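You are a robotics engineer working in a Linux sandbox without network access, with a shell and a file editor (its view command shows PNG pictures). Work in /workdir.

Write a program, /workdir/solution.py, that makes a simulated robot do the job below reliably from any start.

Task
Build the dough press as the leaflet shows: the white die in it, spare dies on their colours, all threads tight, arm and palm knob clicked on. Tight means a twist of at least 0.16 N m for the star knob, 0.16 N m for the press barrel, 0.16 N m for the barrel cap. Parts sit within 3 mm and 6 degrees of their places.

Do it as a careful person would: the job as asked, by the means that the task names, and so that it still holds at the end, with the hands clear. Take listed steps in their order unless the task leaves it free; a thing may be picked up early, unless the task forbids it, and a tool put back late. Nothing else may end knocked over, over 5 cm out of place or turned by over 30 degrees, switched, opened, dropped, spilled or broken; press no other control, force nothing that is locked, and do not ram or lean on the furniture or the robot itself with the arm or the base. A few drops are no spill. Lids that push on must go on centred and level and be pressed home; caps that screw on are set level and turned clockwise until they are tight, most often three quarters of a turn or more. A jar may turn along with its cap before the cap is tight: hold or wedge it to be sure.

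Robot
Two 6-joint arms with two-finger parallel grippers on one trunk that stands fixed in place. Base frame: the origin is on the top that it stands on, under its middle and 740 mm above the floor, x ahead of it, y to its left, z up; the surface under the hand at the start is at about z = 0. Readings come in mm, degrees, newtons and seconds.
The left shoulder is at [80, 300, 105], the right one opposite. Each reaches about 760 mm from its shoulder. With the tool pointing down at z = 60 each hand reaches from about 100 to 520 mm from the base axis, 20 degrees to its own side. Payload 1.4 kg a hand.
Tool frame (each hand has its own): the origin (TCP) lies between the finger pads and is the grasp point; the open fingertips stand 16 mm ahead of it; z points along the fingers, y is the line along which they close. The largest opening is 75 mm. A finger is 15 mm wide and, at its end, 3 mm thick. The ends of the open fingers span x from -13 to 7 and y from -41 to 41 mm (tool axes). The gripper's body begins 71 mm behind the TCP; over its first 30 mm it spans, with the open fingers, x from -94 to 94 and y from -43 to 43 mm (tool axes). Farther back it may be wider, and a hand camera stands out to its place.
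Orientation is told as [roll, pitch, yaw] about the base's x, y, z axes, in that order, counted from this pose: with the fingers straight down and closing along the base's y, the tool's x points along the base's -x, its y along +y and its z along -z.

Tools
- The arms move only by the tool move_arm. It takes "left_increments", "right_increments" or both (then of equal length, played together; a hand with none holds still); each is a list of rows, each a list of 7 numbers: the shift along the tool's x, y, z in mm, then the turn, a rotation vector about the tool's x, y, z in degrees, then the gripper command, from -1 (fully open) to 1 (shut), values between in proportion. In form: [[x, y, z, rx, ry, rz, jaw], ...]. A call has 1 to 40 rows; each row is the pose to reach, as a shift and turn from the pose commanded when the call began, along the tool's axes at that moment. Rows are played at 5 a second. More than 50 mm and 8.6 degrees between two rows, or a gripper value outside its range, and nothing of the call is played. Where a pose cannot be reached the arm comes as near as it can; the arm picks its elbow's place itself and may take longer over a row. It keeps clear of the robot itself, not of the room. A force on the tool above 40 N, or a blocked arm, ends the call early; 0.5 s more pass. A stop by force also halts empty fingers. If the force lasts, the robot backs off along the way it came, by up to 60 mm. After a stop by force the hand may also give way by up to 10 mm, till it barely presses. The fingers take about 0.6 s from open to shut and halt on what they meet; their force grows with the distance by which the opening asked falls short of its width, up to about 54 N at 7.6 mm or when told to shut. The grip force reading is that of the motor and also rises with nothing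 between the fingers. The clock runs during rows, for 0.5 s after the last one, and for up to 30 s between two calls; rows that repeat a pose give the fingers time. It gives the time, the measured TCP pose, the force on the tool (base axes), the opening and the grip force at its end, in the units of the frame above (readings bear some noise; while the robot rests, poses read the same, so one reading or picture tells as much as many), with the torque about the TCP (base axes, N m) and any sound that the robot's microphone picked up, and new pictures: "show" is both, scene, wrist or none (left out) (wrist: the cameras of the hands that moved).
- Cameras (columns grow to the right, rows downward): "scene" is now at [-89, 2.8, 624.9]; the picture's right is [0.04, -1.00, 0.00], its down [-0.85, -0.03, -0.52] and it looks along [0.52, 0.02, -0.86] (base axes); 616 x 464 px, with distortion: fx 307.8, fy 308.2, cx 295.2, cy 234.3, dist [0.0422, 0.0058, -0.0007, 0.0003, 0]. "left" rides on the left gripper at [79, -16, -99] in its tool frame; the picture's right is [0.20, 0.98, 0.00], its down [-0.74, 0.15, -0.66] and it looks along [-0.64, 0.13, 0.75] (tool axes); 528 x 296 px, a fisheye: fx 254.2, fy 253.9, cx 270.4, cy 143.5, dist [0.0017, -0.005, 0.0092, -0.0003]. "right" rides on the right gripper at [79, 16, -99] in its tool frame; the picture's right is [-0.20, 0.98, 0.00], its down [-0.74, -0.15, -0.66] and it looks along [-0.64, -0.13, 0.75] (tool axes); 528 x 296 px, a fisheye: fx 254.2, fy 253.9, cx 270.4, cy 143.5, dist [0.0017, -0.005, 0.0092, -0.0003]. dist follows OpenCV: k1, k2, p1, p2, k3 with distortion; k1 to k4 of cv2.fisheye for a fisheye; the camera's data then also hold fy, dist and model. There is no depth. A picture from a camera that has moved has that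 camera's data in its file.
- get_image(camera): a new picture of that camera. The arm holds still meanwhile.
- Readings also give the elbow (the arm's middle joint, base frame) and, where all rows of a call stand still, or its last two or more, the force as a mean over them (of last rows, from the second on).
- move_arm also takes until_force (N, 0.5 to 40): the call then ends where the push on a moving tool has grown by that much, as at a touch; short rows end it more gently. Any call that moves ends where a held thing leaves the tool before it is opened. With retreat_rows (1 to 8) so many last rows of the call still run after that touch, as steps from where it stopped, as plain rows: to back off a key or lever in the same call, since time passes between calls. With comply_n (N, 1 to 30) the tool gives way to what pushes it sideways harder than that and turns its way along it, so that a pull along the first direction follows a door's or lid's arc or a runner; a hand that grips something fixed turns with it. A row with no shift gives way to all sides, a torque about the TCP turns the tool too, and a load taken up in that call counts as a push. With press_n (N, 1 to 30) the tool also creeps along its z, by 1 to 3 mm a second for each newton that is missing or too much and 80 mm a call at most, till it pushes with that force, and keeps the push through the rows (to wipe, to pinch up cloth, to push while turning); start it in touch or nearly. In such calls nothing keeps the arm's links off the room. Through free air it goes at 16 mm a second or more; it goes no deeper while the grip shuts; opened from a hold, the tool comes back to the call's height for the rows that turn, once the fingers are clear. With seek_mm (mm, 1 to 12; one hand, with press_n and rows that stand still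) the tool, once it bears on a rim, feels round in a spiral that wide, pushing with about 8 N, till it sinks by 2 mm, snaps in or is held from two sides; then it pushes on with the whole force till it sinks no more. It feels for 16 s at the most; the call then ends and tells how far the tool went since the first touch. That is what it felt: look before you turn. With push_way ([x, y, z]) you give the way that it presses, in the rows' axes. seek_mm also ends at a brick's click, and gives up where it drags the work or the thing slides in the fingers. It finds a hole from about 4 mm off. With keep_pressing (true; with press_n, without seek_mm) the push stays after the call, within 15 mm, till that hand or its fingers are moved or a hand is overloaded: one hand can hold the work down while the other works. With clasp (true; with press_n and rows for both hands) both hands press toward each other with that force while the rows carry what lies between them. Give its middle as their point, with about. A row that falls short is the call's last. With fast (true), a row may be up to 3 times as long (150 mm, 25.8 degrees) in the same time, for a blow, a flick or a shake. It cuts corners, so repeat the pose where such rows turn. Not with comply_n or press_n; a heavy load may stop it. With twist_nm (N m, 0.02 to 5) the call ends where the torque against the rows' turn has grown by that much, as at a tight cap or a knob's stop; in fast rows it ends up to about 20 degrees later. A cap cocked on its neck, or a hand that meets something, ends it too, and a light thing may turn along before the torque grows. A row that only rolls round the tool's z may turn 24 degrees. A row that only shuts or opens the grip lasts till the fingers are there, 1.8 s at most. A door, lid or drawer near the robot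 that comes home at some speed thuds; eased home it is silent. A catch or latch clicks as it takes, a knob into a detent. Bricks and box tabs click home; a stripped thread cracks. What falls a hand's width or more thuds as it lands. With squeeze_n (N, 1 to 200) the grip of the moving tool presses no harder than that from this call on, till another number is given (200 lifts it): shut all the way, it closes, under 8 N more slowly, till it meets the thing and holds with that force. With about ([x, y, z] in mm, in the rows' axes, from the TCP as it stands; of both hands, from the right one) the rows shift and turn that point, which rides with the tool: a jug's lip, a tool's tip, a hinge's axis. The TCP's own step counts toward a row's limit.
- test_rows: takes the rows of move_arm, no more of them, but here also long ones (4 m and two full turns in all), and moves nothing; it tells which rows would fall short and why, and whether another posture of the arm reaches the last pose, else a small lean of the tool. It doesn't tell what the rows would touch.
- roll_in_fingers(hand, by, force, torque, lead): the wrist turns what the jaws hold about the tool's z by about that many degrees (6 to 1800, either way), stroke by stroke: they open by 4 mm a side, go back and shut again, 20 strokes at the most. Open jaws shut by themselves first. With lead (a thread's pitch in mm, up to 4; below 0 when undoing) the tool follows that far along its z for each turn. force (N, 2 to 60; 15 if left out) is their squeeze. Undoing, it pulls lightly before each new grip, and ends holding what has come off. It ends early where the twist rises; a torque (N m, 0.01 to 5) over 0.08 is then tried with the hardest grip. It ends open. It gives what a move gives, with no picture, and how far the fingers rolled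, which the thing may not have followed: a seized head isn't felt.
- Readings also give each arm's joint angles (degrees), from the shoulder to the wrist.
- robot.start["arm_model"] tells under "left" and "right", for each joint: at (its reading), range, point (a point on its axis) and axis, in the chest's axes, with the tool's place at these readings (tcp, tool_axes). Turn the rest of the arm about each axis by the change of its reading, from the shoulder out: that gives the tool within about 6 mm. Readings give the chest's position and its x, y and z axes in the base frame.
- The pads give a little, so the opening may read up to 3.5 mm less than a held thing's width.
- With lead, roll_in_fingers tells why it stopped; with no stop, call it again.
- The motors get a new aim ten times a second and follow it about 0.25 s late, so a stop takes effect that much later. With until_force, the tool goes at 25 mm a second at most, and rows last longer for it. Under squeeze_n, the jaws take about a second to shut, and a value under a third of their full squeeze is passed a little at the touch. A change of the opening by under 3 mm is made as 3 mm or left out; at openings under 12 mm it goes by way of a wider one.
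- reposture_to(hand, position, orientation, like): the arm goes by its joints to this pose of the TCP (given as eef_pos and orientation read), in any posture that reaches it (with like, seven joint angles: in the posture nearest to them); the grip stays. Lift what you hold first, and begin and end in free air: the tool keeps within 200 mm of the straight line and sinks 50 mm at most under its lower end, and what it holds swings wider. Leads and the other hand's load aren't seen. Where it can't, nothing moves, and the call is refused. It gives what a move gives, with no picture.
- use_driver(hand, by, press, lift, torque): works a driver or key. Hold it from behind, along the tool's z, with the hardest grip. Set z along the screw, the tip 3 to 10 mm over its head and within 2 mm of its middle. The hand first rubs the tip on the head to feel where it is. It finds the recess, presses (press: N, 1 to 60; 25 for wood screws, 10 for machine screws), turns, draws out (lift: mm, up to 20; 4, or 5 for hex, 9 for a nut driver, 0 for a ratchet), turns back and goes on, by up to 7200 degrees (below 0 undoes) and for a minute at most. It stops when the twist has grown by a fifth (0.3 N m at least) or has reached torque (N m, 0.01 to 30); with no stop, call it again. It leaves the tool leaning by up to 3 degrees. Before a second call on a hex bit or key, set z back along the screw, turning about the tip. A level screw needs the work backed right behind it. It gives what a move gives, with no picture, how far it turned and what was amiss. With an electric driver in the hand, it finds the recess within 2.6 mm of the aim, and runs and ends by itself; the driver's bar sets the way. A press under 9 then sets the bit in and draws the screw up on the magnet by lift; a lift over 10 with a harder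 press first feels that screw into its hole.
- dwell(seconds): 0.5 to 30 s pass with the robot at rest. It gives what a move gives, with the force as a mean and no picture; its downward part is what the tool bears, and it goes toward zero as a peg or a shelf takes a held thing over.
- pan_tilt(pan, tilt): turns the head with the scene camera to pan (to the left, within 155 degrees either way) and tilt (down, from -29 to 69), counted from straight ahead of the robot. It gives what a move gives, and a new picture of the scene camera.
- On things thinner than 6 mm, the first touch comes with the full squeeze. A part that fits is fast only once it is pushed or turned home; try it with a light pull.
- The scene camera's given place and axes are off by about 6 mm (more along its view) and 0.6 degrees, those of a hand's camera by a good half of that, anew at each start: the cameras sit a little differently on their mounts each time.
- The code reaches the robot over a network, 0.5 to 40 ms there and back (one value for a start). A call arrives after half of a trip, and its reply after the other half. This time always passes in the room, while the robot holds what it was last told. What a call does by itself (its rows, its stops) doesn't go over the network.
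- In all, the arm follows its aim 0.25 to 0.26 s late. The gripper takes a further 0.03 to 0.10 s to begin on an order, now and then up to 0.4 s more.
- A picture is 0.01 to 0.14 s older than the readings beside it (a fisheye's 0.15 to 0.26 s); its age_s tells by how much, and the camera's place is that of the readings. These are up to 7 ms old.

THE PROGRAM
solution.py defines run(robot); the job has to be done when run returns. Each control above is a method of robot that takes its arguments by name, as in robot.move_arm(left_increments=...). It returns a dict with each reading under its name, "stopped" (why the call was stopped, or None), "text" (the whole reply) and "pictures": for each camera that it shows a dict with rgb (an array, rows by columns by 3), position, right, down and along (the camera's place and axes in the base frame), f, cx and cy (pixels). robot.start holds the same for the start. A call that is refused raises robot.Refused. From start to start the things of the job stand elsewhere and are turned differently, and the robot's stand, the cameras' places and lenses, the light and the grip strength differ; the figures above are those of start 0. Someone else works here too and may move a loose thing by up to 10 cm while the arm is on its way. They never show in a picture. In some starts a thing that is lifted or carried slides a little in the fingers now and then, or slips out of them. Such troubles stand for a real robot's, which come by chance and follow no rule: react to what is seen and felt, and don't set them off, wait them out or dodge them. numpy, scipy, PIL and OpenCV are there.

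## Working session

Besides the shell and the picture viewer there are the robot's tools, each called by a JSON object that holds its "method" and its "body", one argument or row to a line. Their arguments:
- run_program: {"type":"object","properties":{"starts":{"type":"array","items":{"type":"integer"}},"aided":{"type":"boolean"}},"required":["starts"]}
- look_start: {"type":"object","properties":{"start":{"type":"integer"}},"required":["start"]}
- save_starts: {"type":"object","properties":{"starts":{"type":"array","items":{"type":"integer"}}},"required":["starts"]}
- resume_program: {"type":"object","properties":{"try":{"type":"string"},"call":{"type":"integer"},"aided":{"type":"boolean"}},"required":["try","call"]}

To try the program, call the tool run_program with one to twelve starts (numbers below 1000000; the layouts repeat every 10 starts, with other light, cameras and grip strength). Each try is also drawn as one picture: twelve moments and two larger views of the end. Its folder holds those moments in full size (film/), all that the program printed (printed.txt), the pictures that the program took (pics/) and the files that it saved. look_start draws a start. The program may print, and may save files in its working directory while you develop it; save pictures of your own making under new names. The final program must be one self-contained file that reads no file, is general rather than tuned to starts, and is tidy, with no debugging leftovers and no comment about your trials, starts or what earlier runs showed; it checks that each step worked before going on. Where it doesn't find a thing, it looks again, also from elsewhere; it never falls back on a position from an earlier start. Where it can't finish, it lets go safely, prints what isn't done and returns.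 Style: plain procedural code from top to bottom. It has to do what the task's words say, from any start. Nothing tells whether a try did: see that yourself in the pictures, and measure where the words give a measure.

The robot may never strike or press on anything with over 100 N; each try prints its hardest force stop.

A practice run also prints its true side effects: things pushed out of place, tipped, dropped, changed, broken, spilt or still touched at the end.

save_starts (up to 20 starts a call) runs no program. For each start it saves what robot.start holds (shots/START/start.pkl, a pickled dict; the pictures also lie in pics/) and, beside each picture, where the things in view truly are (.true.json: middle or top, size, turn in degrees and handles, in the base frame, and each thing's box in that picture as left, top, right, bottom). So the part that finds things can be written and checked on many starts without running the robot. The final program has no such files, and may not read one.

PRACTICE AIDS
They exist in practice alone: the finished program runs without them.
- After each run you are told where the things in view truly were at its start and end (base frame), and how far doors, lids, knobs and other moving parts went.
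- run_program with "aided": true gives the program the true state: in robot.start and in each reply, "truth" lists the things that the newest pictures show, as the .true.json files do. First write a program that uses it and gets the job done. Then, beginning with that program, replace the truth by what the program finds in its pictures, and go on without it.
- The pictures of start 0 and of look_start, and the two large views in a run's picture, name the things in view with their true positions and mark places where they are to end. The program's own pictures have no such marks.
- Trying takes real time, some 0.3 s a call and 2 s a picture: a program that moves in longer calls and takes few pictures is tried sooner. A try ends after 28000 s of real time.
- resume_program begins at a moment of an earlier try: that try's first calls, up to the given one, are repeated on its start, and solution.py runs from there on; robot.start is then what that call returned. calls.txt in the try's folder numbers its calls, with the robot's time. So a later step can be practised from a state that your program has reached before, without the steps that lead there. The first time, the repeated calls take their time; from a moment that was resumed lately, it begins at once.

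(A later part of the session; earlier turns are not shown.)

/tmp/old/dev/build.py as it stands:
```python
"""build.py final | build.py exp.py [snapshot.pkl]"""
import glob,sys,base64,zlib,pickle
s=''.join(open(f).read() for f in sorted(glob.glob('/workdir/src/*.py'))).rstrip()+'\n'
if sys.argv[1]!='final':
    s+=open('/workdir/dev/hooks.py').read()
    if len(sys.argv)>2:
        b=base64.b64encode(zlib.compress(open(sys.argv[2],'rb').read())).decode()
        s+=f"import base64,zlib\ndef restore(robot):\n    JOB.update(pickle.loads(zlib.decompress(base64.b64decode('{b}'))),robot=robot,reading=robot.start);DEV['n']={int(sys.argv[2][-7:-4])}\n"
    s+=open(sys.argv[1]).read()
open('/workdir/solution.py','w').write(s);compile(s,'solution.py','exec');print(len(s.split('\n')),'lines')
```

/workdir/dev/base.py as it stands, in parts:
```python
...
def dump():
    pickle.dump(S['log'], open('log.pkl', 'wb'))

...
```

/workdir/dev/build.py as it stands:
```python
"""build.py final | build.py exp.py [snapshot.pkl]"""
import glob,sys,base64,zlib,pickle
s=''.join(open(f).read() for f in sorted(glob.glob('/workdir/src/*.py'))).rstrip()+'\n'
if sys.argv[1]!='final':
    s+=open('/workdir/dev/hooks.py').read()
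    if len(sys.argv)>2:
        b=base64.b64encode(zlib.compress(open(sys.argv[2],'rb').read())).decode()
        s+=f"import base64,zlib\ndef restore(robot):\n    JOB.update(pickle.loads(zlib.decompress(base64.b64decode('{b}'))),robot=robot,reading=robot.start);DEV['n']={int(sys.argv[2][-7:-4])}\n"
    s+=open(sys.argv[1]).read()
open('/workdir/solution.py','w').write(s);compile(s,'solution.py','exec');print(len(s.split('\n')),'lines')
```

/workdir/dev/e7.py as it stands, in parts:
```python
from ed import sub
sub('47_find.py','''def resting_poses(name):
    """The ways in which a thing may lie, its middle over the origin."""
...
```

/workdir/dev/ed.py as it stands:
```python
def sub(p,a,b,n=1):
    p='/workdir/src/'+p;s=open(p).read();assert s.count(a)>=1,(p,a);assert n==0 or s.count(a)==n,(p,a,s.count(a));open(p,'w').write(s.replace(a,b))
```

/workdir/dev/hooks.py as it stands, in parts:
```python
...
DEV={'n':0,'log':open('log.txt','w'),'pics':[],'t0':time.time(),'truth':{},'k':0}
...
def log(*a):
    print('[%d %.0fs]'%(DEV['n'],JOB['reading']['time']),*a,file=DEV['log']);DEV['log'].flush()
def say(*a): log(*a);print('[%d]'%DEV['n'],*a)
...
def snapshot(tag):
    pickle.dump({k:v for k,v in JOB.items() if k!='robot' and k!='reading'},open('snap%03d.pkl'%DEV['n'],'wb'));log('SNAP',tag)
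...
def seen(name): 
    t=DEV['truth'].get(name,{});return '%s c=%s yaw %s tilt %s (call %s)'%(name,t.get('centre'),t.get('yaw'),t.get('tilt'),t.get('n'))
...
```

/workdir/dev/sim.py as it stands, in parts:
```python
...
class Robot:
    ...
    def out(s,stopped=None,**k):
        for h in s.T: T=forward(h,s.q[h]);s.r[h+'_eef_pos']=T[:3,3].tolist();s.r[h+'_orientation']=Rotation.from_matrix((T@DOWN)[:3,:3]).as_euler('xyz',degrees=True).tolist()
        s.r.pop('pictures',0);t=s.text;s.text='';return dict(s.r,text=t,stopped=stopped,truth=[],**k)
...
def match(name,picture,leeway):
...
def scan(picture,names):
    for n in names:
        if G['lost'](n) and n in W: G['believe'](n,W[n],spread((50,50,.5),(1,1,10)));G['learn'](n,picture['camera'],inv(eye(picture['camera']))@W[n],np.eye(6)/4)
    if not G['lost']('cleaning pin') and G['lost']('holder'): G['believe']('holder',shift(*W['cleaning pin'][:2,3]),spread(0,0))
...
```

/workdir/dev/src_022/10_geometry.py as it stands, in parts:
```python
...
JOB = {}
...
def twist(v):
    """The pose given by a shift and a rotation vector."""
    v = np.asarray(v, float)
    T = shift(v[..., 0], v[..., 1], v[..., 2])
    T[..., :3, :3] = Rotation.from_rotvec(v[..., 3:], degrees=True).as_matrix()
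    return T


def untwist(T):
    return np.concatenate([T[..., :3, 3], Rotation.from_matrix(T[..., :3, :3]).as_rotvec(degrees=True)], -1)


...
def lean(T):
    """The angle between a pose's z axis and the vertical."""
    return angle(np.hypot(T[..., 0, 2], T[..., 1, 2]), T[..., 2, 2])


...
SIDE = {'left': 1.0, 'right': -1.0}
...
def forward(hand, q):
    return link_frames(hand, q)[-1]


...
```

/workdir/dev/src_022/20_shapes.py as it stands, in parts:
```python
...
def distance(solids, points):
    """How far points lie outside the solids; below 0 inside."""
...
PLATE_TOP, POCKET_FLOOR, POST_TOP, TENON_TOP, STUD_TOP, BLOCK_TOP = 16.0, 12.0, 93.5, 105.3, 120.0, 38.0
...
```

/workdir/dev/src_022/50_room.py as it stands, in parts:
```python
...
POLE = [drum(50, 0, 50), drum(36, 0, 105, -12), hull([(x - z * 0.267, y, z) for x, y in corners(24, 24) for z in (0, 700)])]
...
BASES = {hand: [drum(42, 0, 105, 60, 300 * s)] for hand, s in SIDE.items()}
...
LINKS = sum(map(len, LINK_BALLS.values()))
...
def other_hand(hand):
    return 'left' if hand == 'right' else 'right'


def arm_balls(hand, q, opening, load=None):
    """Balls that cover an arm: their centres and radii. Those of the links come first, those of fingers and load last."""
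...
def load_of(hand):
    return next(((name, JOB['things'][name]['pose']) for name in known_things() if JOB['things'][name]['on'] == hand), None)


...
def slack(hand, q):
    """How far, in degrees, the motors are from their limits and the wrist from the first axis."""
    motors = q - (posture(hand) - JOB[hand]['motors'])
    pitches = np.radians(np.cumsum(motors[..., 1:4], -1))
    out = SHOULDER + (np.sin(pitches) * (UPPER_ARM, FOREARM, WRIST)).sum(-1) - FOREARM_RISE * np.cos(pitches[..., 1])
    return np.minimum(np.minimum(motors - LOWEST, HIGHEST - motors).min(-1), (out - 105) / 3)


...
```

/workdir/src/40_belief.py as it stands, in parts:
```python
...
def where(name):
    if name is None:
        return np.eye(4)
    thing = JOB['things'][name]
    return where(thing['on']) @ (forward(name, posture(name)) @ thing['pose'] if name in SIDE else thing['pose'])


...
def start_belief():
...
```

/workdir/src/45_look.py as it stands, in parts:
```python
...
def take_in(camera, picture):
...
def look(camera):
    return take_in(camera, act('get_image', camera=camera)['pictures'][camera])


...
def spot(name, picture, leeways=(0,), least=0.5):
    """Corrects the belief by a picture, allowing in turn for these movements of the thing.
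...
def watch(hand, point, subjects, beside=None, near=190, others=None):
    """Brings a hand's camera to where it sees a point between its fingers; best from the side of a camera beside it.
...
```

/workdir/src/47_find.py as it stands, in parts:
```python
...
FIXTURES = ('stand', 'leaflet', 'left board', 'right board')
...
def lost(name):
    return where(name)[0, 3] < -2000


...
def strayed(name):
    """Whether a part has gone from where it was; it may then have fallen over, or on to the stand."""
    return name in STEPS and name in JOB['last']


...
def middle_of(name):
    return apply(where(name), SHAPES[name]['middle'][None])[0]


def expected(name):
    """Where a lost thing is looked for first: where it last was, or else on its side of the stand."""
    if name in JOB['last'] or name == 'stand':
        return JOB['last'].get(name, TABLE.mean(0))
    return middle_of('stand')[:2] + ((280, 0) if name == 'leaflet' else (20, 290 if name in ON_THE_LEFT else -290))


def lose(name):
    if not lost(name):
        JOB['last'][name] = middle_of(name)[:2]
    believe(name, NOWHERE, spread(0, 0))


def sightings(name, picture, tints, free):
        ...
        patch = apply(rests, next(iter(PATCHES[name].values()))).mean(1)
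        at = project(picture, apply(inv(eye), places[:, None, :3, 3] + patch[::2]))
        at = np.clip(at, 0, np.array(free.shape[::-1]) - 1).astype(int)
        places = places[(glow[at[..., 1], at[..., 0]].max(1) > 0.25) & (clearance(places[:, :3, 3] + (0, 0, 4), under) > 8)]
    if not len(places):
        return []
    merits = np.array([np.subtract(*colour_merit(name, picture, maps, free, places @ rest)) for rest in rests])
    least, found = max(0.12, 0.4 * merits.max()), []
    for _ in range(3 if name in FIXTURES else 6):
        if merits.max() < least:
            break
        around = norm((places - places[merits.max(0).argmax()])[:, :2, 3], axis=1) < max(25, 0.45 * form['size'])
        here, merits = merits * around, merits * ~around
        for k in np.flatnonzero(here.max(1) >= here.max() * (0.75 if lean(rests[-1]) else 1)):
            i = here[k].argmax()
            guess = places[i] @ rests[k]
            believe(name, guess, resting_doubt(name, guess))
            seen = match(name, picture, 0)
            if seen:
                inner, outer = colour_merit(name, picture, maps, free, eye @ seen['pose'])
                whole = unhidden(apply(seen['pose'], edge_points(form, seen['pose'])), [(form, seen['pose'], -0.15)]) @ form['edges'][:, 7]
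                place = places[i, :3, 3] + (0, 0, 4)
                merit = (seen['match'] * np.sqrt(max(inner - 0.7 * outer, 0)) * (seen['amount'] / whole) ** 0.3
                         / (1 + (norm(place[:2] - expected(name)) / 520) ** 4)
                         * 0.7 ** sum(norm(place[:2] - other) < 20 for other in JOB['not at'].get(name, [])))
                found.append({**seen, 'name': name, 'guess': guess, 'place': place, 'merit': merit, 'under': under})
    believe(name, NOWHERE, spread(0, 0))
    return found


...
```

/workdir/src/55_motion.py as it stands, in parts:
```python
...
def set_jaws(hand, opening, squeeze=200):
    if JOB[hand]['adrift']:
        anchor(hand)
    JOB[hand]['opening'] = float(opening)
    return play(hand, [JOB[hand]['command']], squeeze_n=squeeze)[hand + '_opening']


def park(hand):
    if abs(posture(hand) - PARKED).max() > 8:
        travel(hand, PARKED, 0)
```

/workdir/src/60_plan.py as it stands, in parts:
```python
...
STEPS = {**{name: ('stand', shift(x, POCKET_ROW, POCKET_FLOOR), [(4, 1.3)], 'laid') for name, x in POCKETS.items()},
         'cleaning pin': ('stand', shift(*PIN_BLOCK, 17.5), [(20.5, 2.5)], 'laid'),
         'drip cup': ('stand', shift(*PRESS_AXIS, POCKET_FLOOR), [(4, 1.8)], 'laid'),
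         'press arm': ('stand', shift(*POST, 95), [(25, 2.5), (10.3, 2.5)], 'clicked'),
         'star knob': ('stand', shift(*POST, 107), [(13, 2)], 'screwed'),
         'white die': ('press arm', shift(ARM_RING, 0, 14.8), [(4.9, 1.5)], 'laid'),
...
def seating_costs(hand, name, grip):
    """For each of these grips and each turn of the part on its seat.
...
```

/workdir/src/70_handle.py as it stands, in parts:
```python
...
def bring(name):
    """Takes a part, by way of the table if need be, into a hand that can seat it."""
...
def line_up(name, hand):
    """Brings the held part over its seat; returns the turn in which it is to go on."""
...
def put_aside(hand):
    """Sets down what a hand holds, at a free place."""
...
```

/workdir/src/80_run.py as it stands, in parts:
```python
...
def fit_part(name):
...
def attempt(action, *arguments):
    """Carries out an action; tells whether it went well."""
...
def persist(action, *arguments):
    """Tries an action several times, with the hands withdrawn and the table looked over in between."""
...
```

```bash
cd /workdir/dev; python3 - <<'E'
from ed import sub
sub('47_find.py',"""    for _ in range(3 if name in FIXTURES else 6):""","""    for _ in range(3 if name in FIXTURES else 10 if strayed(name) else 6):""")
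sub('47_find.py',"""                         / (1 + (norm(place[:2] - expected(name)) / 520) ** 4)
""","""                         / (1 + (norm(place[:2] - expected(name)) / 520) ** 4) * (0.8 if place[2] > PLATE_TOP else 1)
""")
E
export OMP_NUM_THREADS=1; python3 r3.py | grep -A2 "^51"; cat sim.py | head -70
```

```text
511 scene camera 57 [('0.70 0.73', [185.0, -215.0], 100, 117), ('0.69 0.72', [185.0, -215.0], 100, 117), ('0.48 0.61', [465.0, -75.0], 100, 94)] 6.1s
   rest 104.34551848298153
    [ 179.6  -217.37   19.15] 115.77191883462577 [177.0, -220.0, 19.0] 104
512 scene camera 54 [('0.62 0.66', [185.0, -215.0], 100, 115), ('0.62 0.65', [185.0, -225.0], 100, 116), ('0.62 0.65', [185.0, -215.0], 100, 116)] 5.7s
   rest 104.13131250616927
    [ 179.05 -220.13   19.36] 114.35433779968922 [177.0, -220.0, 19.0] 104
"""dry run of solution.py (dev build) with a simple kinematic world and oracle vision (finds crashes / logic errors): sim.py layout"""
import sys,pickle,os,numpy as np
i=int(sys.argv[1]);SV,ST,LTS=pickle.load(open('/tmp/ds.pkl','rb'));L=LTS[i]
R=pickle.load(open(f'/workdir/shots/{i}/start.pkl','rb'));os.makedirs(f'/tmp/dry{i}',exist_ok=True);os.chdir(f'/tmp/dry{i}')
src=open('/workdir/solution.py').read()
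G={};exec(compile(src,'solution.py','exec'),G)
for k in 'shift turn twist untwist inv norm apply forward inverse DOWN SHAPES STEPS SIDE JOB LAG spread angle lean true_pose GRIPS PITCHES Rotation'.split(): globals()[k]=G[k]
HEAD={1:-123,2:-170,3:-46,4:73,5:12,6:79,7:45,8:-66,9:120};W={}
L.setdefault('white die',dict(centre=[553,441,6],yaw=0,size=[46,46,12]));L.setdefault('green die',dict(centre=[521,532,6],yaw=0,size=[46,46,12]));L.setdefault('leaflet',dict(centre=[560,100,0],yaw=-90))
for n,t in L.items():
    if n in SHAPES:
        P=true_pose(n,t)
        if n=='cleaning pin':P=shift(*t['centre'][:2],8.5)
        if n=='barrel' and t.get('tilt',0)>45:P=shift(*t['centre'])@turn('z',HEAD[i])@turn('y',93)@shift(z=-42.5)
        W[n]=P
seat=lambda n:W[STEPS[n][0]]@STEPS[n][1]
class Robot:
    class Refused(Exception): pass
    def __init__(s):
        s.r=dict(R);s.start=dict(R);s.T={};s.q={};s.held={};s.left={};s.cam={};s.eye=G['given_pose'](R['pictures']['scene']);s.sp=R['pictures']['scene'];s.text=''
        for h in SIDE:
            a,b,c=R[h+'_orientation'];s.T[h]=shift(*R[h+'_eef_pos'])@turn('z',c)@turn('y',b)@turn('x',a)@DOWN;s.q[h]=inverse(h,s.T[h]);s.cam[h]=inv(s.T[h])@G['given_pose'](R['pictures'][h])
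    def tool(s,h): return forward(h,s.q[h]+G['bend_terms'](h,s.q[h],inverse(h,s.T[h])-s.q[h])@G['BENDS'])
    def out(s,stopped=None,**k):
        for h in s.T: T=forward(h,s.q[h]);s.r[h+'_eef_pos']=T[:3,3].tolist();s.r[h+'_orientation']=Rotation.from_matrix((T@DOWN)[:3,:3]).as_euler('xyz',degrees=True).tolist()
        s.r.pop('pictures',0);t=s.text;s.text='';return dict(s.r,text=t,stopped=stopped,truth=[],**k)
    def move_arm(s,**k):
        stop=None
        for h in s.T:
            if h+'_increments' in k:
                w=np.array(k[h+'_increments']);T0=s.T[h];s.r['time']+=.2*len(w)+.5;s.r[h+'_wrist_torque']=[0,0,0.05]
                st=untwist(inv(twist(np.r_[np.zeros((1,6)),w[:-1,:6]]))@twist(w[:,:6]));lim=3 if k.get('fast') else 1
                if norm(st[:,:3],axis=1).max()>50*lim or norm(st[:,3:],axis=1).max()>8.6*lim or abs(w[:,6]).max()>1: raise s.Refused('rows too long')
                for row in w:
                    s.T[h]=T0@twist(row[:6]);c=inverse(h,s.T[h]);before=s.tool(h);q0=s.q[h]
                    if h in s.held: c=c-G['lead_for'](h,s.q[h],0)
                    s.q[h]=np.clip(s.q[h],c-LAG,c+LAG)
                    if h in s.held:
                        n,g=s.held[h];d=inv(seat(n))@s.tool(h)@g;floor=0
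                        if norm(d[:2,3])<12 and d[2,3]<30 and n in PITCHES:
                            s.left.setdefault(n,5.9);e=inv(before)@s.tool(h);r=angle(*(s.tool(h)@inv(before))[1::-1,0]);s.left[n]=s.left[n]+min(r,0)*PITCHES[n]/360;floor=max(s.left[n],0)
                            if s.left[n]<0:
                                s.r[h+'_wrist_torque']=[0,0,.6]
                                if 'twist_nm' in k: stop='the torque grew'
                        if norm(d[:2,3])<(40 if d[2,3]<0 else 12) and d[2,3]<floor and d[2,3]>-80 and (n,'near') in s.left:
                            if d[2,3]<-8 and STEPS[n][3]=='clicked': s.text='heard: snap'
                            s.q[h]=s.q[h]+inverse(h,seat(n)@shift(z=floor)@inv(shift(*d[:3,3]))@d@inv(g))-inverse(h,s.tool(h))
                        if norm(d[:2,3])<5 and d[2,3]<20: s.left[n,'near']=1
                        W[n]=s.tool(h)@g
                        if stop: s.T[h]=forward(h,s.q[h]);break
                o=(1-w[-1,6])*37.5
                if o<1 and h not in s.held:
                    T=s.tool(h);c=[(norm(apply(inv(T)@W[n],np.array([g['pose']@[0,0,g['depth'],1]])[:,:3])[0]-(0,0,g['depth'])),n,g['width']) for n in GRIPS for g in GRIPS[n]];d,n,wd=min(c)
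                    if d<8: s.held[h]=(n,inv(T)@W[n]);s.r[h+'_opening']=wd-1
                    else: s.r[h+'_opening']=0
                elif o>1:
                    s.r[h+'_opening']=o
                    if h in s.held:
                        n,g=s.held.pop(h);d=inv(seat(n))@W[n];yaw=turn('z',angle(d[1,0],d[0,0]))
                        if norm(d[:2,3])<9: W[n]=seat(n)@yaw@shift(z=max(0,s.left.get(n,0)))
                        else: W[n]=shift(*W[n][:2,3],G['support'](*W[n][:2,3])[0][0])@turn('z',angle(W[n][1,0],W[n][0,0]))
        return s.out(stop)
    def reposture_to(s,hand,**k): s.T[hand]=forward(hand,s.q[hand]);s.r['time']+=1;return s.out()
    def pan_tilt(s,**k): s.r['time']+=1;return s.out(pictures={'scene':s.sp})
    def get_image(s,camera): return {'pictures':{camera:R['pictures'][camera]},'text':'','stopped':None}
rb=Robot()
def eye(c): return rb.eye if c=='scene camera' else rb.tool(c.split()[0])@rb.cam[c.split()[0]]
def match(name,picture,leeway):
    c=picture['camera'];T,_,cov=G['relative'](name,c);form=G['form_of'](name)
    if name in SIDE: true=inv(rb.cam[name])
```

```bash
cd /workdir/dev; cat > x7.py <<'E'
DEV['rng']=np.random.default_rng(int(time.time()*1000)%100000)
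_act2=act
def act(control,**k):
    h=DEV.get('drop')
    if h and control=='move_arm' and len(k.get(h+'_increments',[]))>6:
        rows=np.array(k[h+'_increments']);r=int(DEV['rng'].integers(1,5));DEV['drop']=None
        rows=rows[:r+4];rows[r:,6]=max(-1,1-(JOB[h]['held width']+14)/37.5);k[h+'_increments']=rows.tolist()
        log('DROP at row',r,(forward(h,JOB[h]['command'])@twist(rows[r,:6]))[:3,3])
        reply=dict(_act2(control,**k));reply['stopped']='dropped';reply[h+'_opening']=0.0;return reply
    return _act2(control,**k)
def seat_of(name):
    parent,seat=STEPS[name][:2];return (where('stand') if parent=='stand' else seat_of(parent))@seat
def body_map(n):
    rng=DEV['rng'];out=[]
    for hand in SIDE:
        park(hand);T0=forward(hand,JOB[hand]['command']);k=0
        for _ in range(200000):
            q=np.array([rng.uniform(-95,125),rng.uniform(-50,10),rng.uniform(115,165),rng.uniform(-10,83),rng.uniform(35,145),rng.uniform(-112,112)])
            T=forward(hand,q)
            if not 15<T[2,3]<150 or T[2,2]>-.4 or slack(hand,q)<1: continue
            c,r=arm_balls(hand,q,60)
            g=min((distance(POLE,c)-r).min(),(norm(c[LINKS:,None]-c[None,:4],axis=-1)-r[:4]-r[LINKS:,None]).min(),(distance(BASES[hand],c[LINKS:])-r[LINKS:]).min())
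            if not -5<g<15 or (c[:,2]-r).min()<0: continue
            way=rng.normal(size=6)*(8,2,2,5,5,10)+(0,22,-28,0,0,0);way[0]-=10*(q[0]>45)
            Q=q+np.linspace(1,0,26)[:,None]*way;lead=np.linspace(JOB[hand]['command'],Q[0],12)[1:-1];Q=np.r_[lead,Q]
            if slack(hand,Q[10:]).min()<1: continue
            rows=np.c_[untwist(inv(T0)@forward(hand,Q)),np.full(len(Q),-.6)]
            try: t=JOB['robot'].test_rows(**{hand+'_increments':rows.tolist()})['text']
            except JOB['robot'].Refused as e: log('refused',str(e)[:200]);continue
            out.append((hand,Q,t));k+=1
            if k>=n: break
    pickle.dump(out,open('out.pkl','wb'))
def drop_it(name):
    hand=bring(name);DEV['drop']=hand;line_up(name,hand)
def recover(name):
    hand=bring(name);costs=seating_costs(hand,name,inv(JOB['things'][name]['pose'])[None])[0]
    say('RECOVERED',name,hand,'cost %.0f'%costs.min())
    if name=='cleaning pin': return fit_part(name)
    line_up(name,hand);say('  over seat: lean %.0f'%lean(where(name)),middle_of(name),seen(name));put_aside(hand)
def few(n,action,name):
    for tries in range(n):
        JOB['tries']=tries
        if attempt(action,name): JOB['tries']=0;return True
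        for hand in 2*sorted(SIDE,key=lambda hand:bool(load_of(hand))): attempt(withdraw,hand)
        attempt(survey)
    JOB['tries']=0
@guarded
def run(robot):
    JOB.update(robot=robot, reading=robot.start)
    start_belief()
    for hand in SIDE: spot(hand, take_in(hand, robot.start['pictures'][hand]))
    picture = take_in('scene', robot.start['pictures']['scene'])
    for names in (FIXTURES[:1], FIXTURES): scan(picture, names)
    persist(survey);body_map(22)
    all(persist(calibrate, hand) for hand in ('right', 'left'))
    gone=set()
    for name in ('cleaning pin','star knob','plunger','barrel cap','palm knob','drip cup','barrel','palm knob','star knob'):
        if JOB['reading']['time']>1350: break
        if name in gone: continue
        snapshot(name);few(1,drop_it,name);DEV['drop']=None;t=DEV['truth'].get(name,{})
        say('LANDED',seen(name),'believed',None if lost(name) else (middle_of(name),round(lean(where(name)))))
        if t.get('tilt',0)>130:
            gone.add(name);c=np.array(t['centre'],float);h='left' if c[1]>0 else 'right';park(other_hand(h))
            for b in (None,h+' camera'):
                if watch(h,c,[name],b,200): look(h)
            continue
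        if not few(2,recover,name): gone.add(name);say('NOT RECOVERED',seen(name))
        for hand in SIDE:
            if load_of(hand) and not attempt(put_aside,hand): lose(load_of(hand)[0]);set_jaws(hand,75)
E
python3 build.py x7.py; python3 - <<'E'
import re
s=open('/workdir/dev/sim.py').read();print(s[s.index('def match(name,picture,leeway)'):][:2600])
E
```

```text
2079 lines
def match(name,picture,leeway):
    c=picture['camera'];T,_,cov=G['relative'](name,c);form=G['form_of'](name)
    if name in SIDE: true=inv(rb.cam[name])
    else: true=inv(eye(c))@W[name]
    if len(G['visible'](picture,form,T,[]))<12: return None
    I=np.diag([9,9,9,4,4,4.]);d=untwist(inv(T)@true)
    if name in STEPS and name!='press arm': true=true@turn('z',-angle(*(inv(T)@true)[1::-1,0]));I[5,5]=0;d=untwist(inv(T)@true)
    st=d@inv(2*cov+leeway+spread(.7,.5))@d
    return {'pose':true,'information':I,'pull':np.zeros(6),'match':.9 if st<20 else .2,'amount':50,'strain':st,'pixels':np.zeros((1,2)),'hits':np.ones(1)}
def scan(picture,names):
    for n in names:
        if G['lost'](n) and n in W: G['believe'](n,W[n],spread((50,50,.5),(1,1,10)));G['learn'](n,picture['camera'],inv(eye(picture['camera']))@W[n],np.eye(6)/4)
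    if not G['lost']('cleaning pin') and G['lost']('holder'): G['believe']('holder',shift(*W['cleaning pin'][:2,3]),spread(0,0))
G['_match']=match;G['_scan']=scan;G['chart']=lambda p:JOB.update(walls=np.array([640,820 if i==2 else 690.]));G['flush_pics']=lambda:G['DEV'].update(pics=[])
G['run'](rb)
print({n:(inv(seat(n))@W[n])[:3,3].round(1).tolist() for n in STEPS if norm((inv(seat(n))@W[n])[:3,3])>.5})
```

```bash
cd /workdir/dev; sed -i "s/^    def pan_tilt(s,\*\*k)/    def test_rows(s,**k): return {'text':'ok'}\n&/" sim.py; export OMP_NUM_THREADS=1; time timeout 500 python3 sim.py 1 2>&1 | cut -c1-220 | tail -50
```

```text
[23] TROUBLE ('cleaning pin',) the cleaning pin slipped out of the fingers
[29] LANDED cleaning pin c=None yaw None tilt None (call None) believed (array([327.4,  76.6,  31.2]), 0)
[38] RECOVERED cleaning pin left cost 0
[63] TROUBLE ('star knob',) the star knob slipped out of the fingers
[69] LANDED star knob c=None yaw None tilt None (call None) believed (array([225.2,  45.6,  25.5]), 0)
[79] RECOVERED star knob left cost 0
[83]   over seat: lean 0 [267.7 133.5 144. ] star knob c=None yaw None tilt None (call None)
[98] TROUBLE ('plunger',) the plunger slipped out of the fingers
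[104] LANDED plunger c=None yaw None tilt None (call None) believed (array([296.9,  23.8,  73.5]), 0)
[113] RECOVERED plunger left cost 0
[117]   over seat: lean 0 [269.4  46.8 265.2] plunger c=None yaw None tilt None (call None)
[132] TROUBLE ('barrel cap',) the barrel cap slipped out of the fingers
[138] LANDED barrel cap c=None yaw None tilt None (call None) believed (array([ 329.6, -238.4,   16. ]), 0)
[147] RECOVERED barrel cap right cost 0
[151]   over seat: lean 0 [271.6  44.7 260.1] barrel cap c=None yaw None tilt None (call None)
[166] TROUBLE ('palm knob',) the palm knob slipped out of the fingers
[172] LANDED palm knob c=None yaw None tilt None (call None) believed (array([257.2,  45.9,  33. ]), 0)
[182] RECOVERED palm knob right cost 0
[186]   over seat: lean 0 [269.1  45.4 267.7] palm knob c=None yaw None tilt None (call None)
[201] TROUBLE ('drip cup',) the drip cup slipped out of the fingers
[207] LANDED drip cup c=None yaw None tilt None (call None) believed (array([476.6, 381.7,  17.4]), 0)
[216] RECOVERED drip cup left cost 0
[220]   over seat: lean 0 [269.4  45.2  49.4] drip cup c=None yaw None tilt None (call None)
[237] TROUBLE ('barrel',) the barrel slipped out of the fingers
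[243] LANDED barrel c=None yaw None tilt None (call None) believed (array([ 375. , -180.7,   50.5]), 0)
[252] RECOVERED barrel right cost 0
[256]   over seat: lean 0 [269.5  45.2 179. ] barrel c=None yaw None tilt None (call None)
[271] TROUBLE ('palm knob',) the palm knob slipped out of the fingers
[277] LANDED palm knob c=None yaw None tilt None (call None) believed (array([297.3,  73.5,  33. ]), 0)
[287] RECOVERED palm knob right cost 0
[291]   over seat: lean 0 [268.1  45.6 267.6] palm knob c=None yaw None tilt None (call None)
[306] TROUBLE ('star knob',) the star knob slipped out of the fingers
[313] LANDED star knob c=None yaw None tilt None (call None) believed (array([269. , 136. , 127.5]), 0)
[320] RECOVERED star knob left cost 0
[324]   over seat: lean 0 [267.9 133.4 144.3] star knob c=None yaw None tilt None (call None)
[330] real 59 s, sim 473 s, cpu 60 s
{'red die': [-203.0, 158.0, -4.0], 'yellow die': [-270.0, 69.0, -4.0], 'green die': [-459.0, 83.0, -4.0], 'blue die': [-398.0, 317.0, -11.0], 'drip cup': [-245.8, 150.1, -12.0], 'press arm': [252.0, -38.1, -87.0], 'star 
real	0m59.801s
user	0m59.333s
sys	0m0.338s
```

{"method": "run_program", "body": {
  "starts": [230,235,237,238],
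  "aided": true
}}

```text
start 230: the program ran to its end; ended at 780 s after 394 calls; force stops 0; side effects: none; picture: runs/023_start230/film.png
truly, at the start (base frame, mm): dough press stand middle [238.0, 96.0, 60.0], turned -88.0 degrees; green press die middle [331.0, 491.0, 14.0], turned -66.0 degrees; white press die middle [462.0, 448.0, 6.0], turned -173.0 degrees; red press die middle [363.0, 167.0, 6.0], turned -2.0 degrees; blue press die middle [377.0, 312.0, 14.0], turned 180.0 degrees; yellow press die middle [260.0, 379.0, 14.0], turned -180.0 degrees; steel drip cup middle [180.0, 439.0, 25.0], turned -180.0 degrees; cleaning pin middle [183.0, 297.0, 39.0], turned -180.0 degrees; press plunger middle [151.0, -258.0, 66.0], turned -74.0 degrees; press arm middle [333.0, -152.0, 18.0], turned -86.0 degrees; star knob middle [426.0, -310.0, 10.0], turned 154.0 degrees; press barrel middle [245.0, -115.0, 51.0], turned -176.0 degrees; barrel cap middle [194.0, -407.0, 8.0], turned 175.0 degrees; palm knob middle [170.0, -137.0, 25.0], turned -160.0 degrees; die board middle [260.0, 379.0, 15.0], turned -90.0 degrees; dough press leaflet middle [530.0, 125.0, 133.0], turned -90.0 degrees
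truly, at the end (base frame, mm): dough press stand middle [238.0, 96.0, 60.0], turned -88.0 degrees; green press die middle [331.0, 491.0, 14.0], turned -66.0 degrees; white press die middle [462.0, 448.0, 6.0], turned -173.0 degrees; red press die middle [363.0, 167.0, 6.0], turned -2.0 degrees; blue press die middle [377.0, 312.0, 14.0], turned 180.0 degrees; yellow press die middle [260.0, 379.0, 14.0], turned -180.0 degrees; steel drip cup middle [280.0, 477.0, 25.0], turned 168.0 degrees; cleaning pin middle [286.0, -14.0, 48.0], turned 64.0 degrees; press plunger middle [350.0, 391.0, 66.0], turned 22.0 degrees; press arm middle [333.0, -152.0, 18.0], turned -86.0 degrees; star knob middle [337.0, -231.0, 27.0], turned 174.0 degrees; press barrel middle [262.0, -102.0, 51.0], turned 169.0 degrees; barrel cap middle [460.0, -230.0, 8.0], turned -172.0 degrees; palm knob middle [157.0, -104.0, 25.0], turned 130.0 degrees; press parts board middle [256.0, -195.0, 4.0], turned -86.0 degrees
w 82.0 tilt 90 (call 100) believed (array([287.3, -94.5,  24.5]), 89)
[109] RECOVERED star knob right cost 12
[113]   over seat: lean 5 [268.4 151.5 142.4] star knob c=[270.0, 150.0, 145.0] yaw -158.0 tilt 171 (call 113)
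[142] TROUBLE ('plunger',) the plunger slipped out of the fingers
[148] LANDED plunger c=[247.0, -202.0, 66.0] yaw -59.0 tilt 0 (call 148) believed (array([ 243. , -205.6,   65.4]), 1)
[158] RECOVERED plunger left cost 0
[162]   over seat: lean 1 [266.9  68.8 266.4] plunger c=[269.0, 71.0, 266.0] yaw -47.0 tilt 1 (call 162)
[175] TROUBLE ('barrel cap',) the right arm stopped: a pose was out of reach
[182] LANDED barrel cap c=[194.0, -407.0, 8.0] yaw 175.0 tilt 0 (call 182) believed (array([ 188.6, -410.2,    7.7]), 0)
[189] RECOVERED barrel cap right cost 1
[193]   over seat: lean 1 [269.6  62.3 265.5] barrel cap c=[271.0, 63.0, 267.0] yaw -114.0 tilt 1 (call 193)
[210] TROUBLE ('palm knob',) the palm knob slipped out of the fingers
[216] LANDED palm knob c=[169.0, -136.0, 25.0] yaw -160.0 tilt 0 (call 216) believed (array([ 164.4, -138.9,   25. ]), 0)
[226] RECOVERED palm knob left cost 0
[230]   over seat: lean 0 [269.7  65.7 273.5] palm knob c=[272.0, 67.0, 274.0] yaw 171.0 tilt 1 (call 230)
[245] TROUBLE ('drip cup',) the drip cup slipped out of the fingers
[251] LANDED drip cup c=[280.0, 477.0, 25.0] yaw 168.0 tilt 0 (call 251) believed (array([273.4, 464.7,  34.7]), 91)
[253] TROUBLE ('drip cup',) found no grip for the drip cup
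[260] TROUBLE ('drip cup',) found no grip for the drip cup
[265] NOT RECOVERED drip cup c=[280.0, 477.0, 25.0] yaw 168.0 tilt 0 (call 265)
[275] TROUBLE ('barrel',) the barrel slipped out of the fingers
[281] LANDED barrel c=[245.0, -119.0, 51.0] yaw -176.0 tilt 0 (call 281) believed (array([ 240.2, -121.3,   50.5]), 0)
[293] RECOVERED barrel left cost 2
[297]   over seat: lean 1 [271.1  63.  180.3] barrel c=[273.0, 65.0, 181.0] yaw -155.0 tilt 1 (call 297)
[303] TROUBLE ('palm knob',) found no clear way for the right arm
[312] LANDED palm knob c=[398.0, 222.0, 17.0] yaw -180.0 tilt 0 (call 312) believed (array([395.8, 218.3,  17. ]), 0)
[319] RECOVERED palm knob left cost 0
[323]   over seat: lean 1 [272.1  67.7 270.1] palm knob c=[274.0, 70.0, 271.0] yaw 151.0 tilt 0 (call 323)
[340] TROUBLE ('star knob',) the star knob slipped out of the fingers
[346] LANDED star knob c=[337.0, -231.0, 27.0] yaw 174.0 tilt 137 (call 346) believed (array([ 318.1, -231.7,   24.6]), 88)
[350] real 1334 s, sim 780 s, cpu 234 s

start 235: the program ran to its end; ended at 1065 s after 457 calls; force stops 0; side effects: none; picture: runs/023_start235/film.png
truly, at the start (base frame, mm): dough press stand middle [234.0, 90.0, 60.0], turned -88.0 degrees; green press die middle [371.0, 299.0, 14.0], turned -97.0 degrees; white press die middle [299.0, 308.0, 14.0], turned -6.0 degrees; red press die middle [368.0, 199.0, 6.0], turned 155.0 degrees; blue press die middle [270.0, 605.0, 6.0], turned -56.0 degrees; yellow press die middle [260.0, 379.0, 14.0], turned -180.0 degrees; steel drip cup middle [514.0, 406.0, 17.0], turned -99.0 degrees; cleaning pin middle [183.0, 297.0, 39.0], turned -180.0 degrees; press plunger middle [170.0, -392.0, 58.0], turned -109.0 degrees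; press arm middle [336.0, -250.0, 18.0], turned 22.0 degrees; star knob middle [207.0, -289.0, 18.0], turned -152.0 degrees; press barrel middle [-8.0, -152.0, 29.0], turned 13.0 degrees; barrel cap middle [346.0, -414.0, 8.0], turned -28.0 degrees; palm knob middle [265.0, -374.0, 17.0], turned -110.0 degrees; press parts board middle [272.0, -204.0, 4.0], turned -90.0 degrees; die board middle [260.0, 379.0, 15.0], turned -90.0 degrees
truly, at the end (base frame, mm): dough press stand middle [234.0, 90.0, 60.0], turned -88.0 degrees; red press die middle [368.0, 199.0, 6.0], turned 155.0 degrees; blue press die middle [270.0, 605.0, 6.0], turned -56.0 degrees; yellow press die middle [260.0, 379.0, 14.0], turned -180.0 degrees; steel drip cup middle [514.0, 406.0, 17.0], turned -99.0 degrees; press plunger middle [418.0, 370.0, 58.0], turned 51.0 degrees; press arm middle [336.0, -250.0, 18.0], turned 22.0 degrees; star knob middle [275.0, -113.0, 18.0], turned -89.0 degrees; press barrel middle [-8.0, -152.0, 29.0], turned 13.0 degrees; barrel cap middle [348.0, -126.0, 16.0], turned -21.0 degrees; palm knob middle [204.0, -129.0, 25.0], turned -22.0 degrees; press parts board middle [272.0, -204.0, 4.0], turned -90.0 degrees; dough press leaflet middle [530.0, 98.0, 133.0], turned -90.0 degrees
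ngers
[176] LANDED palm knob c=[269.0, -374.0, 17.0] yaw -111.0 tilt 0 (call 176) believed (array([ 265.9, -378.9,   17. ]), 0)
[185] RECOVERED palm knob right cost 0
[189]   over seat: lean 1 [271.1  57.9 270.7] palm knob c=[272.0, 61.0, 271.0] yaw -9.0 tilt 1 (call 189)
[200] TROUBLE ('drip cup',) found no grip for the drip cup
[205] LANDED drip cup c=[514.0, 406.0, 17.0] yaw -99.0 tilt 0 (call 205) believed (array([126. , 360.2,  28.7]), 104)
[213] TROUBLE ('drip cup',) the left arm stopped: a pose was out of reach
[224] TROUBLE ('drip cup',) found no grip for the drip cup
[229] NOT RECOVERED drip cup c=[514.0, 406.0, 17.0] yaw -99.0 tilt 0 (call 229)
[236] TROUBLE ('barrel',) the right arm stopped: a pose was out of reach
[243] LANDED barrel c=[-8.0, -152.0, 29.0] yaw 13.0 tilt 93 (call 243) believed (array([ -11.1, -151.9,   28.7]), 94)
[250] TROUBLE ('barrel',) the right arm stopped: a pose was out of reach
[263] TROUBLE ('barrel',) the right arm stopped: a pose was out of reach
[270] NOT RECOVERED barrel c=[-8.0, -152.0, 29.0] yaw 13.0 tilt 93 (call 270)
[280] TROUBLE ('palm knob',) the palm knob slipped out of the fingers
[286] LANDED palm knob c=[267.0, -106.0, 25.0] yaw -20.0 tilt 0 (call 286) believed (array([ 271.5, -111.4,   25. ]), 55)
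[304] RECOVERED palm knob left cost 0
[308]   over seat: lean 2 [270.4  62.7 273.3] palm knob c=[270.0, 65.0, 273.0] yaw 0.0 tilt 2 (call 308)
[309] TROUBLE ('palm knob',) the left arm stopped: a pose was out of reach
[310] TROUBLE ('right',) the right arm stopped: a pose was out of reach
[320] RECOVERED palm knob left cost 0
[324]   over seat: lean 0 [275.2  58.9 267. ] palm knob c=[275.0, 61.0, 266.0] yaw -20.0 tilt 0 (call 324)
[325] TROUBLE ('palm knob',) the left arm stopped: a pose was out of reach
[326] TROUBLE ('right',) the right arm stopped: a pose was out of reach
[336] NOT RECOVERED palm knob c=[351.0, 301.0, 521.0] yaw 71.0 tilt 67 (call 336)
[351] TROUBLE ('star knob',) the star knob slipped out of the fingers
[358] LANDED star knob c=[329.0, -107.0, 34.0] yaw -94.0 tilt 0 (call 358) believed None
[371] TROUBLE ('star knob',) the star knob is not to be found
[392] RECOVERED star knob left cost 0
[396]   over seat: lean 1 [267.8 148.8 143.5] star knob c=[267.0, 151.0, 144.0] yaw -46.0 tilt 1 (call 396)
[397] TROUBLE ('star knob',) the left arm stopped: a pose was out of reach
[407] NOT RECOVERED star knob c=[352.0, 308.0, 521.0] yaw -81.0 tilt 86 (call 407)
[413] real 1841 s, sim 1065 s, cpu 427 s

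start 237: the program ran to its end; ended at 1503 s after 505 calls; force stops 0; side effects: press barrel on the floor; picture: runs/023_start237/film.png
truly, at the start (base frame, mm): dough press stand middle [212.0, 98.0, 60.0], turned -86.0 degrees; green press die middle [298.0, 314.0, 14.0], turned -1.0 degrees; white press die middle [340.0, 379.0, 14.0], turned 180.0 degrees; red press die middle [259.0, 484.0, 14.0], turned 94.0 degrees; blue press die middle [369.0, 550.0, 6.0], turned -37.0 degrees; yellow press die middle [260.0, 379.0, 14.0], turned 180.0 degrees; steel drip cup middle [464.0, 396.0, 17.0], turned 133.0 degrees; cleaning pin middle [183.0, 297.0, 39.0], turned 180.0 degrees; press plunger middle [206.0, -102.0, 66.0], turned -106.0 degrees; press arm middle [355.0, -142.0, 18.0], turned 64.0 degrees; star knob middle [247.0, -309.0, 18.0], turned -160.0 degrees; press barrel middle [448.0, -379.0, 29.0], turned 121.0 degrees; barrel cap middle [90.0, -145.0, 8.0], turned -179.0 degrees; palm knob middle [157.0, -317.0, 25.0], turned -160.0 degrees; press parts board middle [260.0, -206.0, 4.0], turned -90.0 degrees; die board middle [260.0, 379.0, 15.0], turned -90.0 degrees
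truly, at the end (base frame, mm): dough press stand middle [212.0, 97.0, 60.0], turned -86.0 degrees; green press die middle [298.0, 314.0, 14.0], turned -1.0 degrees; white press die middle [340.0, 379.0, 14.0], turned -180.0 degrees; red press die middle [259.0, 483.0, 14.0], turned 94.0 degrees; blue press die middle [369.0, 550.0, 6.0], turned -37.0 degrees; yellow press die middle [260.0, 378.0, 14.0], turned -180.0 degrees; steel drip cup middle [464.0, 396.0, 17.0], turned 133.0 degrees; cleaning pin middle [225.0, 242.0, 7.0], turned -86.0 degrees; press plunger middle [206.0, -102.0, 66.0], turned -106.0 degrees; press arm middle [355.0, -142.0, 18.0], turned 64.0 degrees; star knob middle [363.0, -10.0, 10.0], turned -89.0 degrees; barrel cap middle [90.0, -145.0, 8.0], turned -179.0 degrees; palm knob middle [301.0, -116.0, 25.0], turned -80.0 degrees
.0] yaw 91.0 tilt 90 (call 31) believed (array([257.1, 242.8,   9.1]), 75)
[41] TROUBLE ('cleaning pin',) missed the cleaning pin
[61] TROUBLE ('cleaning pin',) missed the cleaning pin
[67] NOT RECOVERED cleaning pin c=[225.0, 242.0, 7.0] yaw -86.0 tilt 90 (call 67)
[91] TROUBLE ('star knob',) the star knob slipped out of the fingers
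[97] LANDED star knob c=[292.0, -106.0, 18.0] yaw -105.0 tilt 0 (call 97) believed (array([ 298.9, -109. ,   17.5]), 0)
[109] RECOVERED star knob left cost 0
[113]   over seat: lean 1 [251.5 159.7 146.4] star knob c=[241.0, 169.0, 146.0] yaw -67.0 tilt 0 (call 113)
[127] TROUBLE ('plunger',) found no grip for the plunger
[132] LANDED plunger c=[206.0, -102.0, 66.0] yaw -106.0 tilt 0 (call 132) believed (array([ 239.9, -114.7,   23. ]), 116)
[134] TROUBLE ('plunger',) found no grip for the plunger
[141] TROUBLE ('plunger',) found no grip for the plunger
[146] NOT RECOVERED plunger c=[206.0, -102.0, 66.0] yaw -106.0 tilt 0 (call 146)
[166] TROUBLE ('barrel cap',) the barrel cap is not to be found
[171] LANDED barrel cap c=[90.0, -145.0, 8.0] yaw -179.0 tilt 0 (call 171) believed (array([  95.4, -147.6,    7.9]), 0)
[203] TROUBLE ('barrel cap',) the barrel cap is not to be found
[283] TROUBLE ('barrel cap',) the left arm stopped: a pose was out of reach
[290] NOT RECOVERED barrel cap c=[90.0, -145.0, 8.0] yaw -179.0 tilt 0 (call 290)
[295] TROUBLE ('palm knob',) the right arm stopped: a pose was out of reach
[302] LANDED palm knob c=[157.0, -317.0, 25.0] yaw -160.0 tilt 0 (call 302) believed (array([ 163. , -318.2,   25. ]), 1)
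[324] RECOVERED palm knob right cost 0
[329]   over seat: lean 2 [250.2  59.1 283.9] palm knob c=[251.0, 69.0, 272.0] yaw -56.0 tilt 1 (call 329)
[356] TROUBLE ('drip cup',) the drip cup slipped out of the fingers
[362] LANDED drip cup c=[465.0, 397.0, 18.0] yaw 133.0 tilt 2 (call 362) believed (array([474.2, 420.5,  26.8]), 91)
[364] TROUBLE ('drip cup',) found no grip for the drip cup
[405] TROUBLE ('drip cup',) found no grip for the drip cup
[410] NOT RECOVERED drip cup c=[464.0, 396.0, 17.0] yaw 133.0 tilt 0 (call 410)
[420] TROUBLE ('barrel',) the barrel slipped out of the fingers
[427] LANDED barrel c=[615.0, -732.0, -712.0] yaw -180.0 tilt 93 (call 427) believed None
[438] TROUBLE ('barrel',) the barrel is not to be found
[455] TROUBLE ('barrel',) the barrel is not to be found
[461] NOT RECOVERED barrel c=[615.0, -732.0, -712.0] yaw -180.0 tilt 93 (call 450)
[461] real 2576 s, sim 1503 s, cpu 763 s

start 238: the program ran to its end; ended at 1337 s after 469 calls; force stops 0; side effects: none; picture: runs/023_start238/film.png
truly, at the start (base frame, mm): dough press stand middle [225.0, 99.0, 60.0], turned -89.0 degrees; green press die middle [536.0, 373.0, 7.0], turned -10.0 degrees; white press die middle [425.0, 395.0, 6.0], turned 105.0 degrees; red press die middle [413.0, 569.0, 6.0], turned -165.0 degrees; blue press die middle [237.0, 564.0, 6.0], turned -79.0 degrees; yellow press die middle [260.0, 379.0, 14.0], turned 180.0 degrees; steel drip cup middle [180.0, 439.0, 25.0], turned 180.0 degrees; cleaning pin middle [183.0, 297.0, 39.0], turned 180.0 degrees; press plunger middle [302.0, -404.0, 58.0], turned -141.0 degrees; press arm middle [427.0, -177.0, 16.0], turned 3.0 degrees; star knob middle [420.0, -269.0, 13.0], turned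 124.0 degrees; press barrel middle [298.0, -143.0, 37.0], turned -65.0 degrees; barrel cap middle [131.0, -150.0, 13.0], turned -69.0 degrees; palm knob middle [372.0, -18.0, 17.0], turned 97.0 degrees; press parts board middle [281.0, -206.0, 4.0], turned -88.0 degrees; die board middle [260.0, 379.0, 15.0], turned -90.0 degrees
truly, at the end (base frame, mm): dough press stand middle [225.0, 99.0, 60.0], turned -89.0 degrees; white press die middle [425.0, 395.0, 6.0], turned 105.0 degrees; red press die middle [413.0, 569.0, 6.0], turned -165.0 degrees; blue press die middle [236.0, 565.0, 6.0], turned -79.0 degrees; yellow press die middle [260.0, 379.0, 14.0], turned -180.0 degrees; steel drip cup middle [251.0, 294.0, 25.0], turned 98.0 degrees; cleaning pin middle [271.0, -13.0, 48.0], turned 112.0 degrees; press plunger middle [436.0, -390.0, 15.0], turned -92.0 degrees; press arm middle [427.0, -177.0, 16.0], turned 3.0 degrees; star knob middle [420.0, -269.0, 13.0], turned 124.0 degrees; press barrel middle [229.0, -126.0, 51.0], turned -151.0 degrees; barrel cap middle [334.0, 412.0, 16.0], turned 69.0 degrees; palm knob middle [321.0, -105.0, 25.0], turned 164.0 degrees; press parts board middle [281.0, -206.0, 4.0], turned -88.0 degrees; dough press leaflet middle [529.0, 95.0, 133.0], turned -91.0 degrees
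ound
[90] LANDED star knob c=[420.0, -269.0, 13.0] yaw 124.0 tilt 29 (call 90) believed (array([ 419.2, -270.3,   16.4]), 82)
[115] TROUBLE ('star knob',) the star knob is not to be found
[181] TROUBLE ('star knob',) found no grip for the star knob
[186] NOT RECOVERED star knob c=[420.0, -269.0, 13.0] yaw 124.0 tilt 29 (call 186)
[194] TROUBLE ('plunger',) the plunger slipped out of the fingers
[201] LANDED plunger c=[436.0, -390.0, 15.0] yaw -92.0 tilt 100 (call 201) believed None
[208] TROUBLE ('plunger',) found no grip for the plunger
[215] TROUBLE ('plunger',) found no grip for the plunger
[220] NOT RECOVERED plunger c=[436.0, -390.0, 15.0] yaw -92.0 tilt 100 (call 220)
[228] TROUBLE ('barrel cap',) the barrel cap slipped out of the fingers
[234] LANDED barrel cap c=[190.0, -119.0, 16.0] yaw -50.0 tilt 0 (call 234) believed (array([ 189.2, -118.9,   15.9]), 1)
[244] RECOVERED barrel cap left cost 3
[248]   over seat: lean 1 [260.4  68.8 268.2] barrel cap c=[259.0, 69.0, 270.0] yaw 0.0 tilt 2 (call 248)
[264] TROUBLE ('palm knob',) the palm knob slipped out of the fingers
[270] LANDED palm knob c=[335.0, -7.0, 20.0] yaw 54.0 tilt 90 (call 270) believed (array([333.6,  -9. ,  17.5]), 57)
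[285] RECOVERED palm knob right cost 1000
[291] TROUBLE ('palm knob',) the palm knob cannot be seated with this grip
[306] RECOVERED palm knob left cost 1
[310]   over seat: lean 1 [257.4  73.7 269.6] palm knob c=[255.0, 74.0, 272.0] yaw -119.0 tilt 1 (call 310)
[325] TROUBLE ('drip cup',) the drip cup slipped out of the fingers
[331] LANDED drip cup c=[253.0, 521.0, 22.0] yaw 168.0 tilt 12 (call 331) believed (array([252.8, 518.5,  22. ]), 12)
[340] RECOVERED drip cup left cost 0
[344]   over seat: lean 0 [259.6  65.1  45. ] drip cup c=[260.0, 65.0, 44.0] yaw 28.0 tilt 1 (call 344)
[363] TROUBLE ('barrel',) the barrel slipped out of the fingers
[369] LANDED barrel c=[305.0, -167.0, 37.0] yaw -145.0 tilt 93 (call 369) believed (array([ 304.4, -167.4,   36.2]), 92)
[378] RECOVERED barrel right cost 1
[382]   over seat: lean 1 [258.5  64.1 174. ] barrel c=[258.0, 65.0, 175.0] yaw -79.0 tilt 1 (call 382)
[399] TROUBLE ('palm knob',) the palm knob slipped out of the fingers
[405] LANDED palm knob c=[338.0, 224.0, 18.0] yaw -59.0 tilt 64 (call 405) believed (array([339.4, 224.7,  17.5]), 56)
[415] RECOVERED palm knob left cost 0
[419]   over seat: lean 2 [256.7  72.  268.3] palm knob c=[256.0, 72.0, 270.0] yaw -125.0 tilt 1 (call 419)
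[425] real 2340 s, sim 1337 s, cpu 707 s
```

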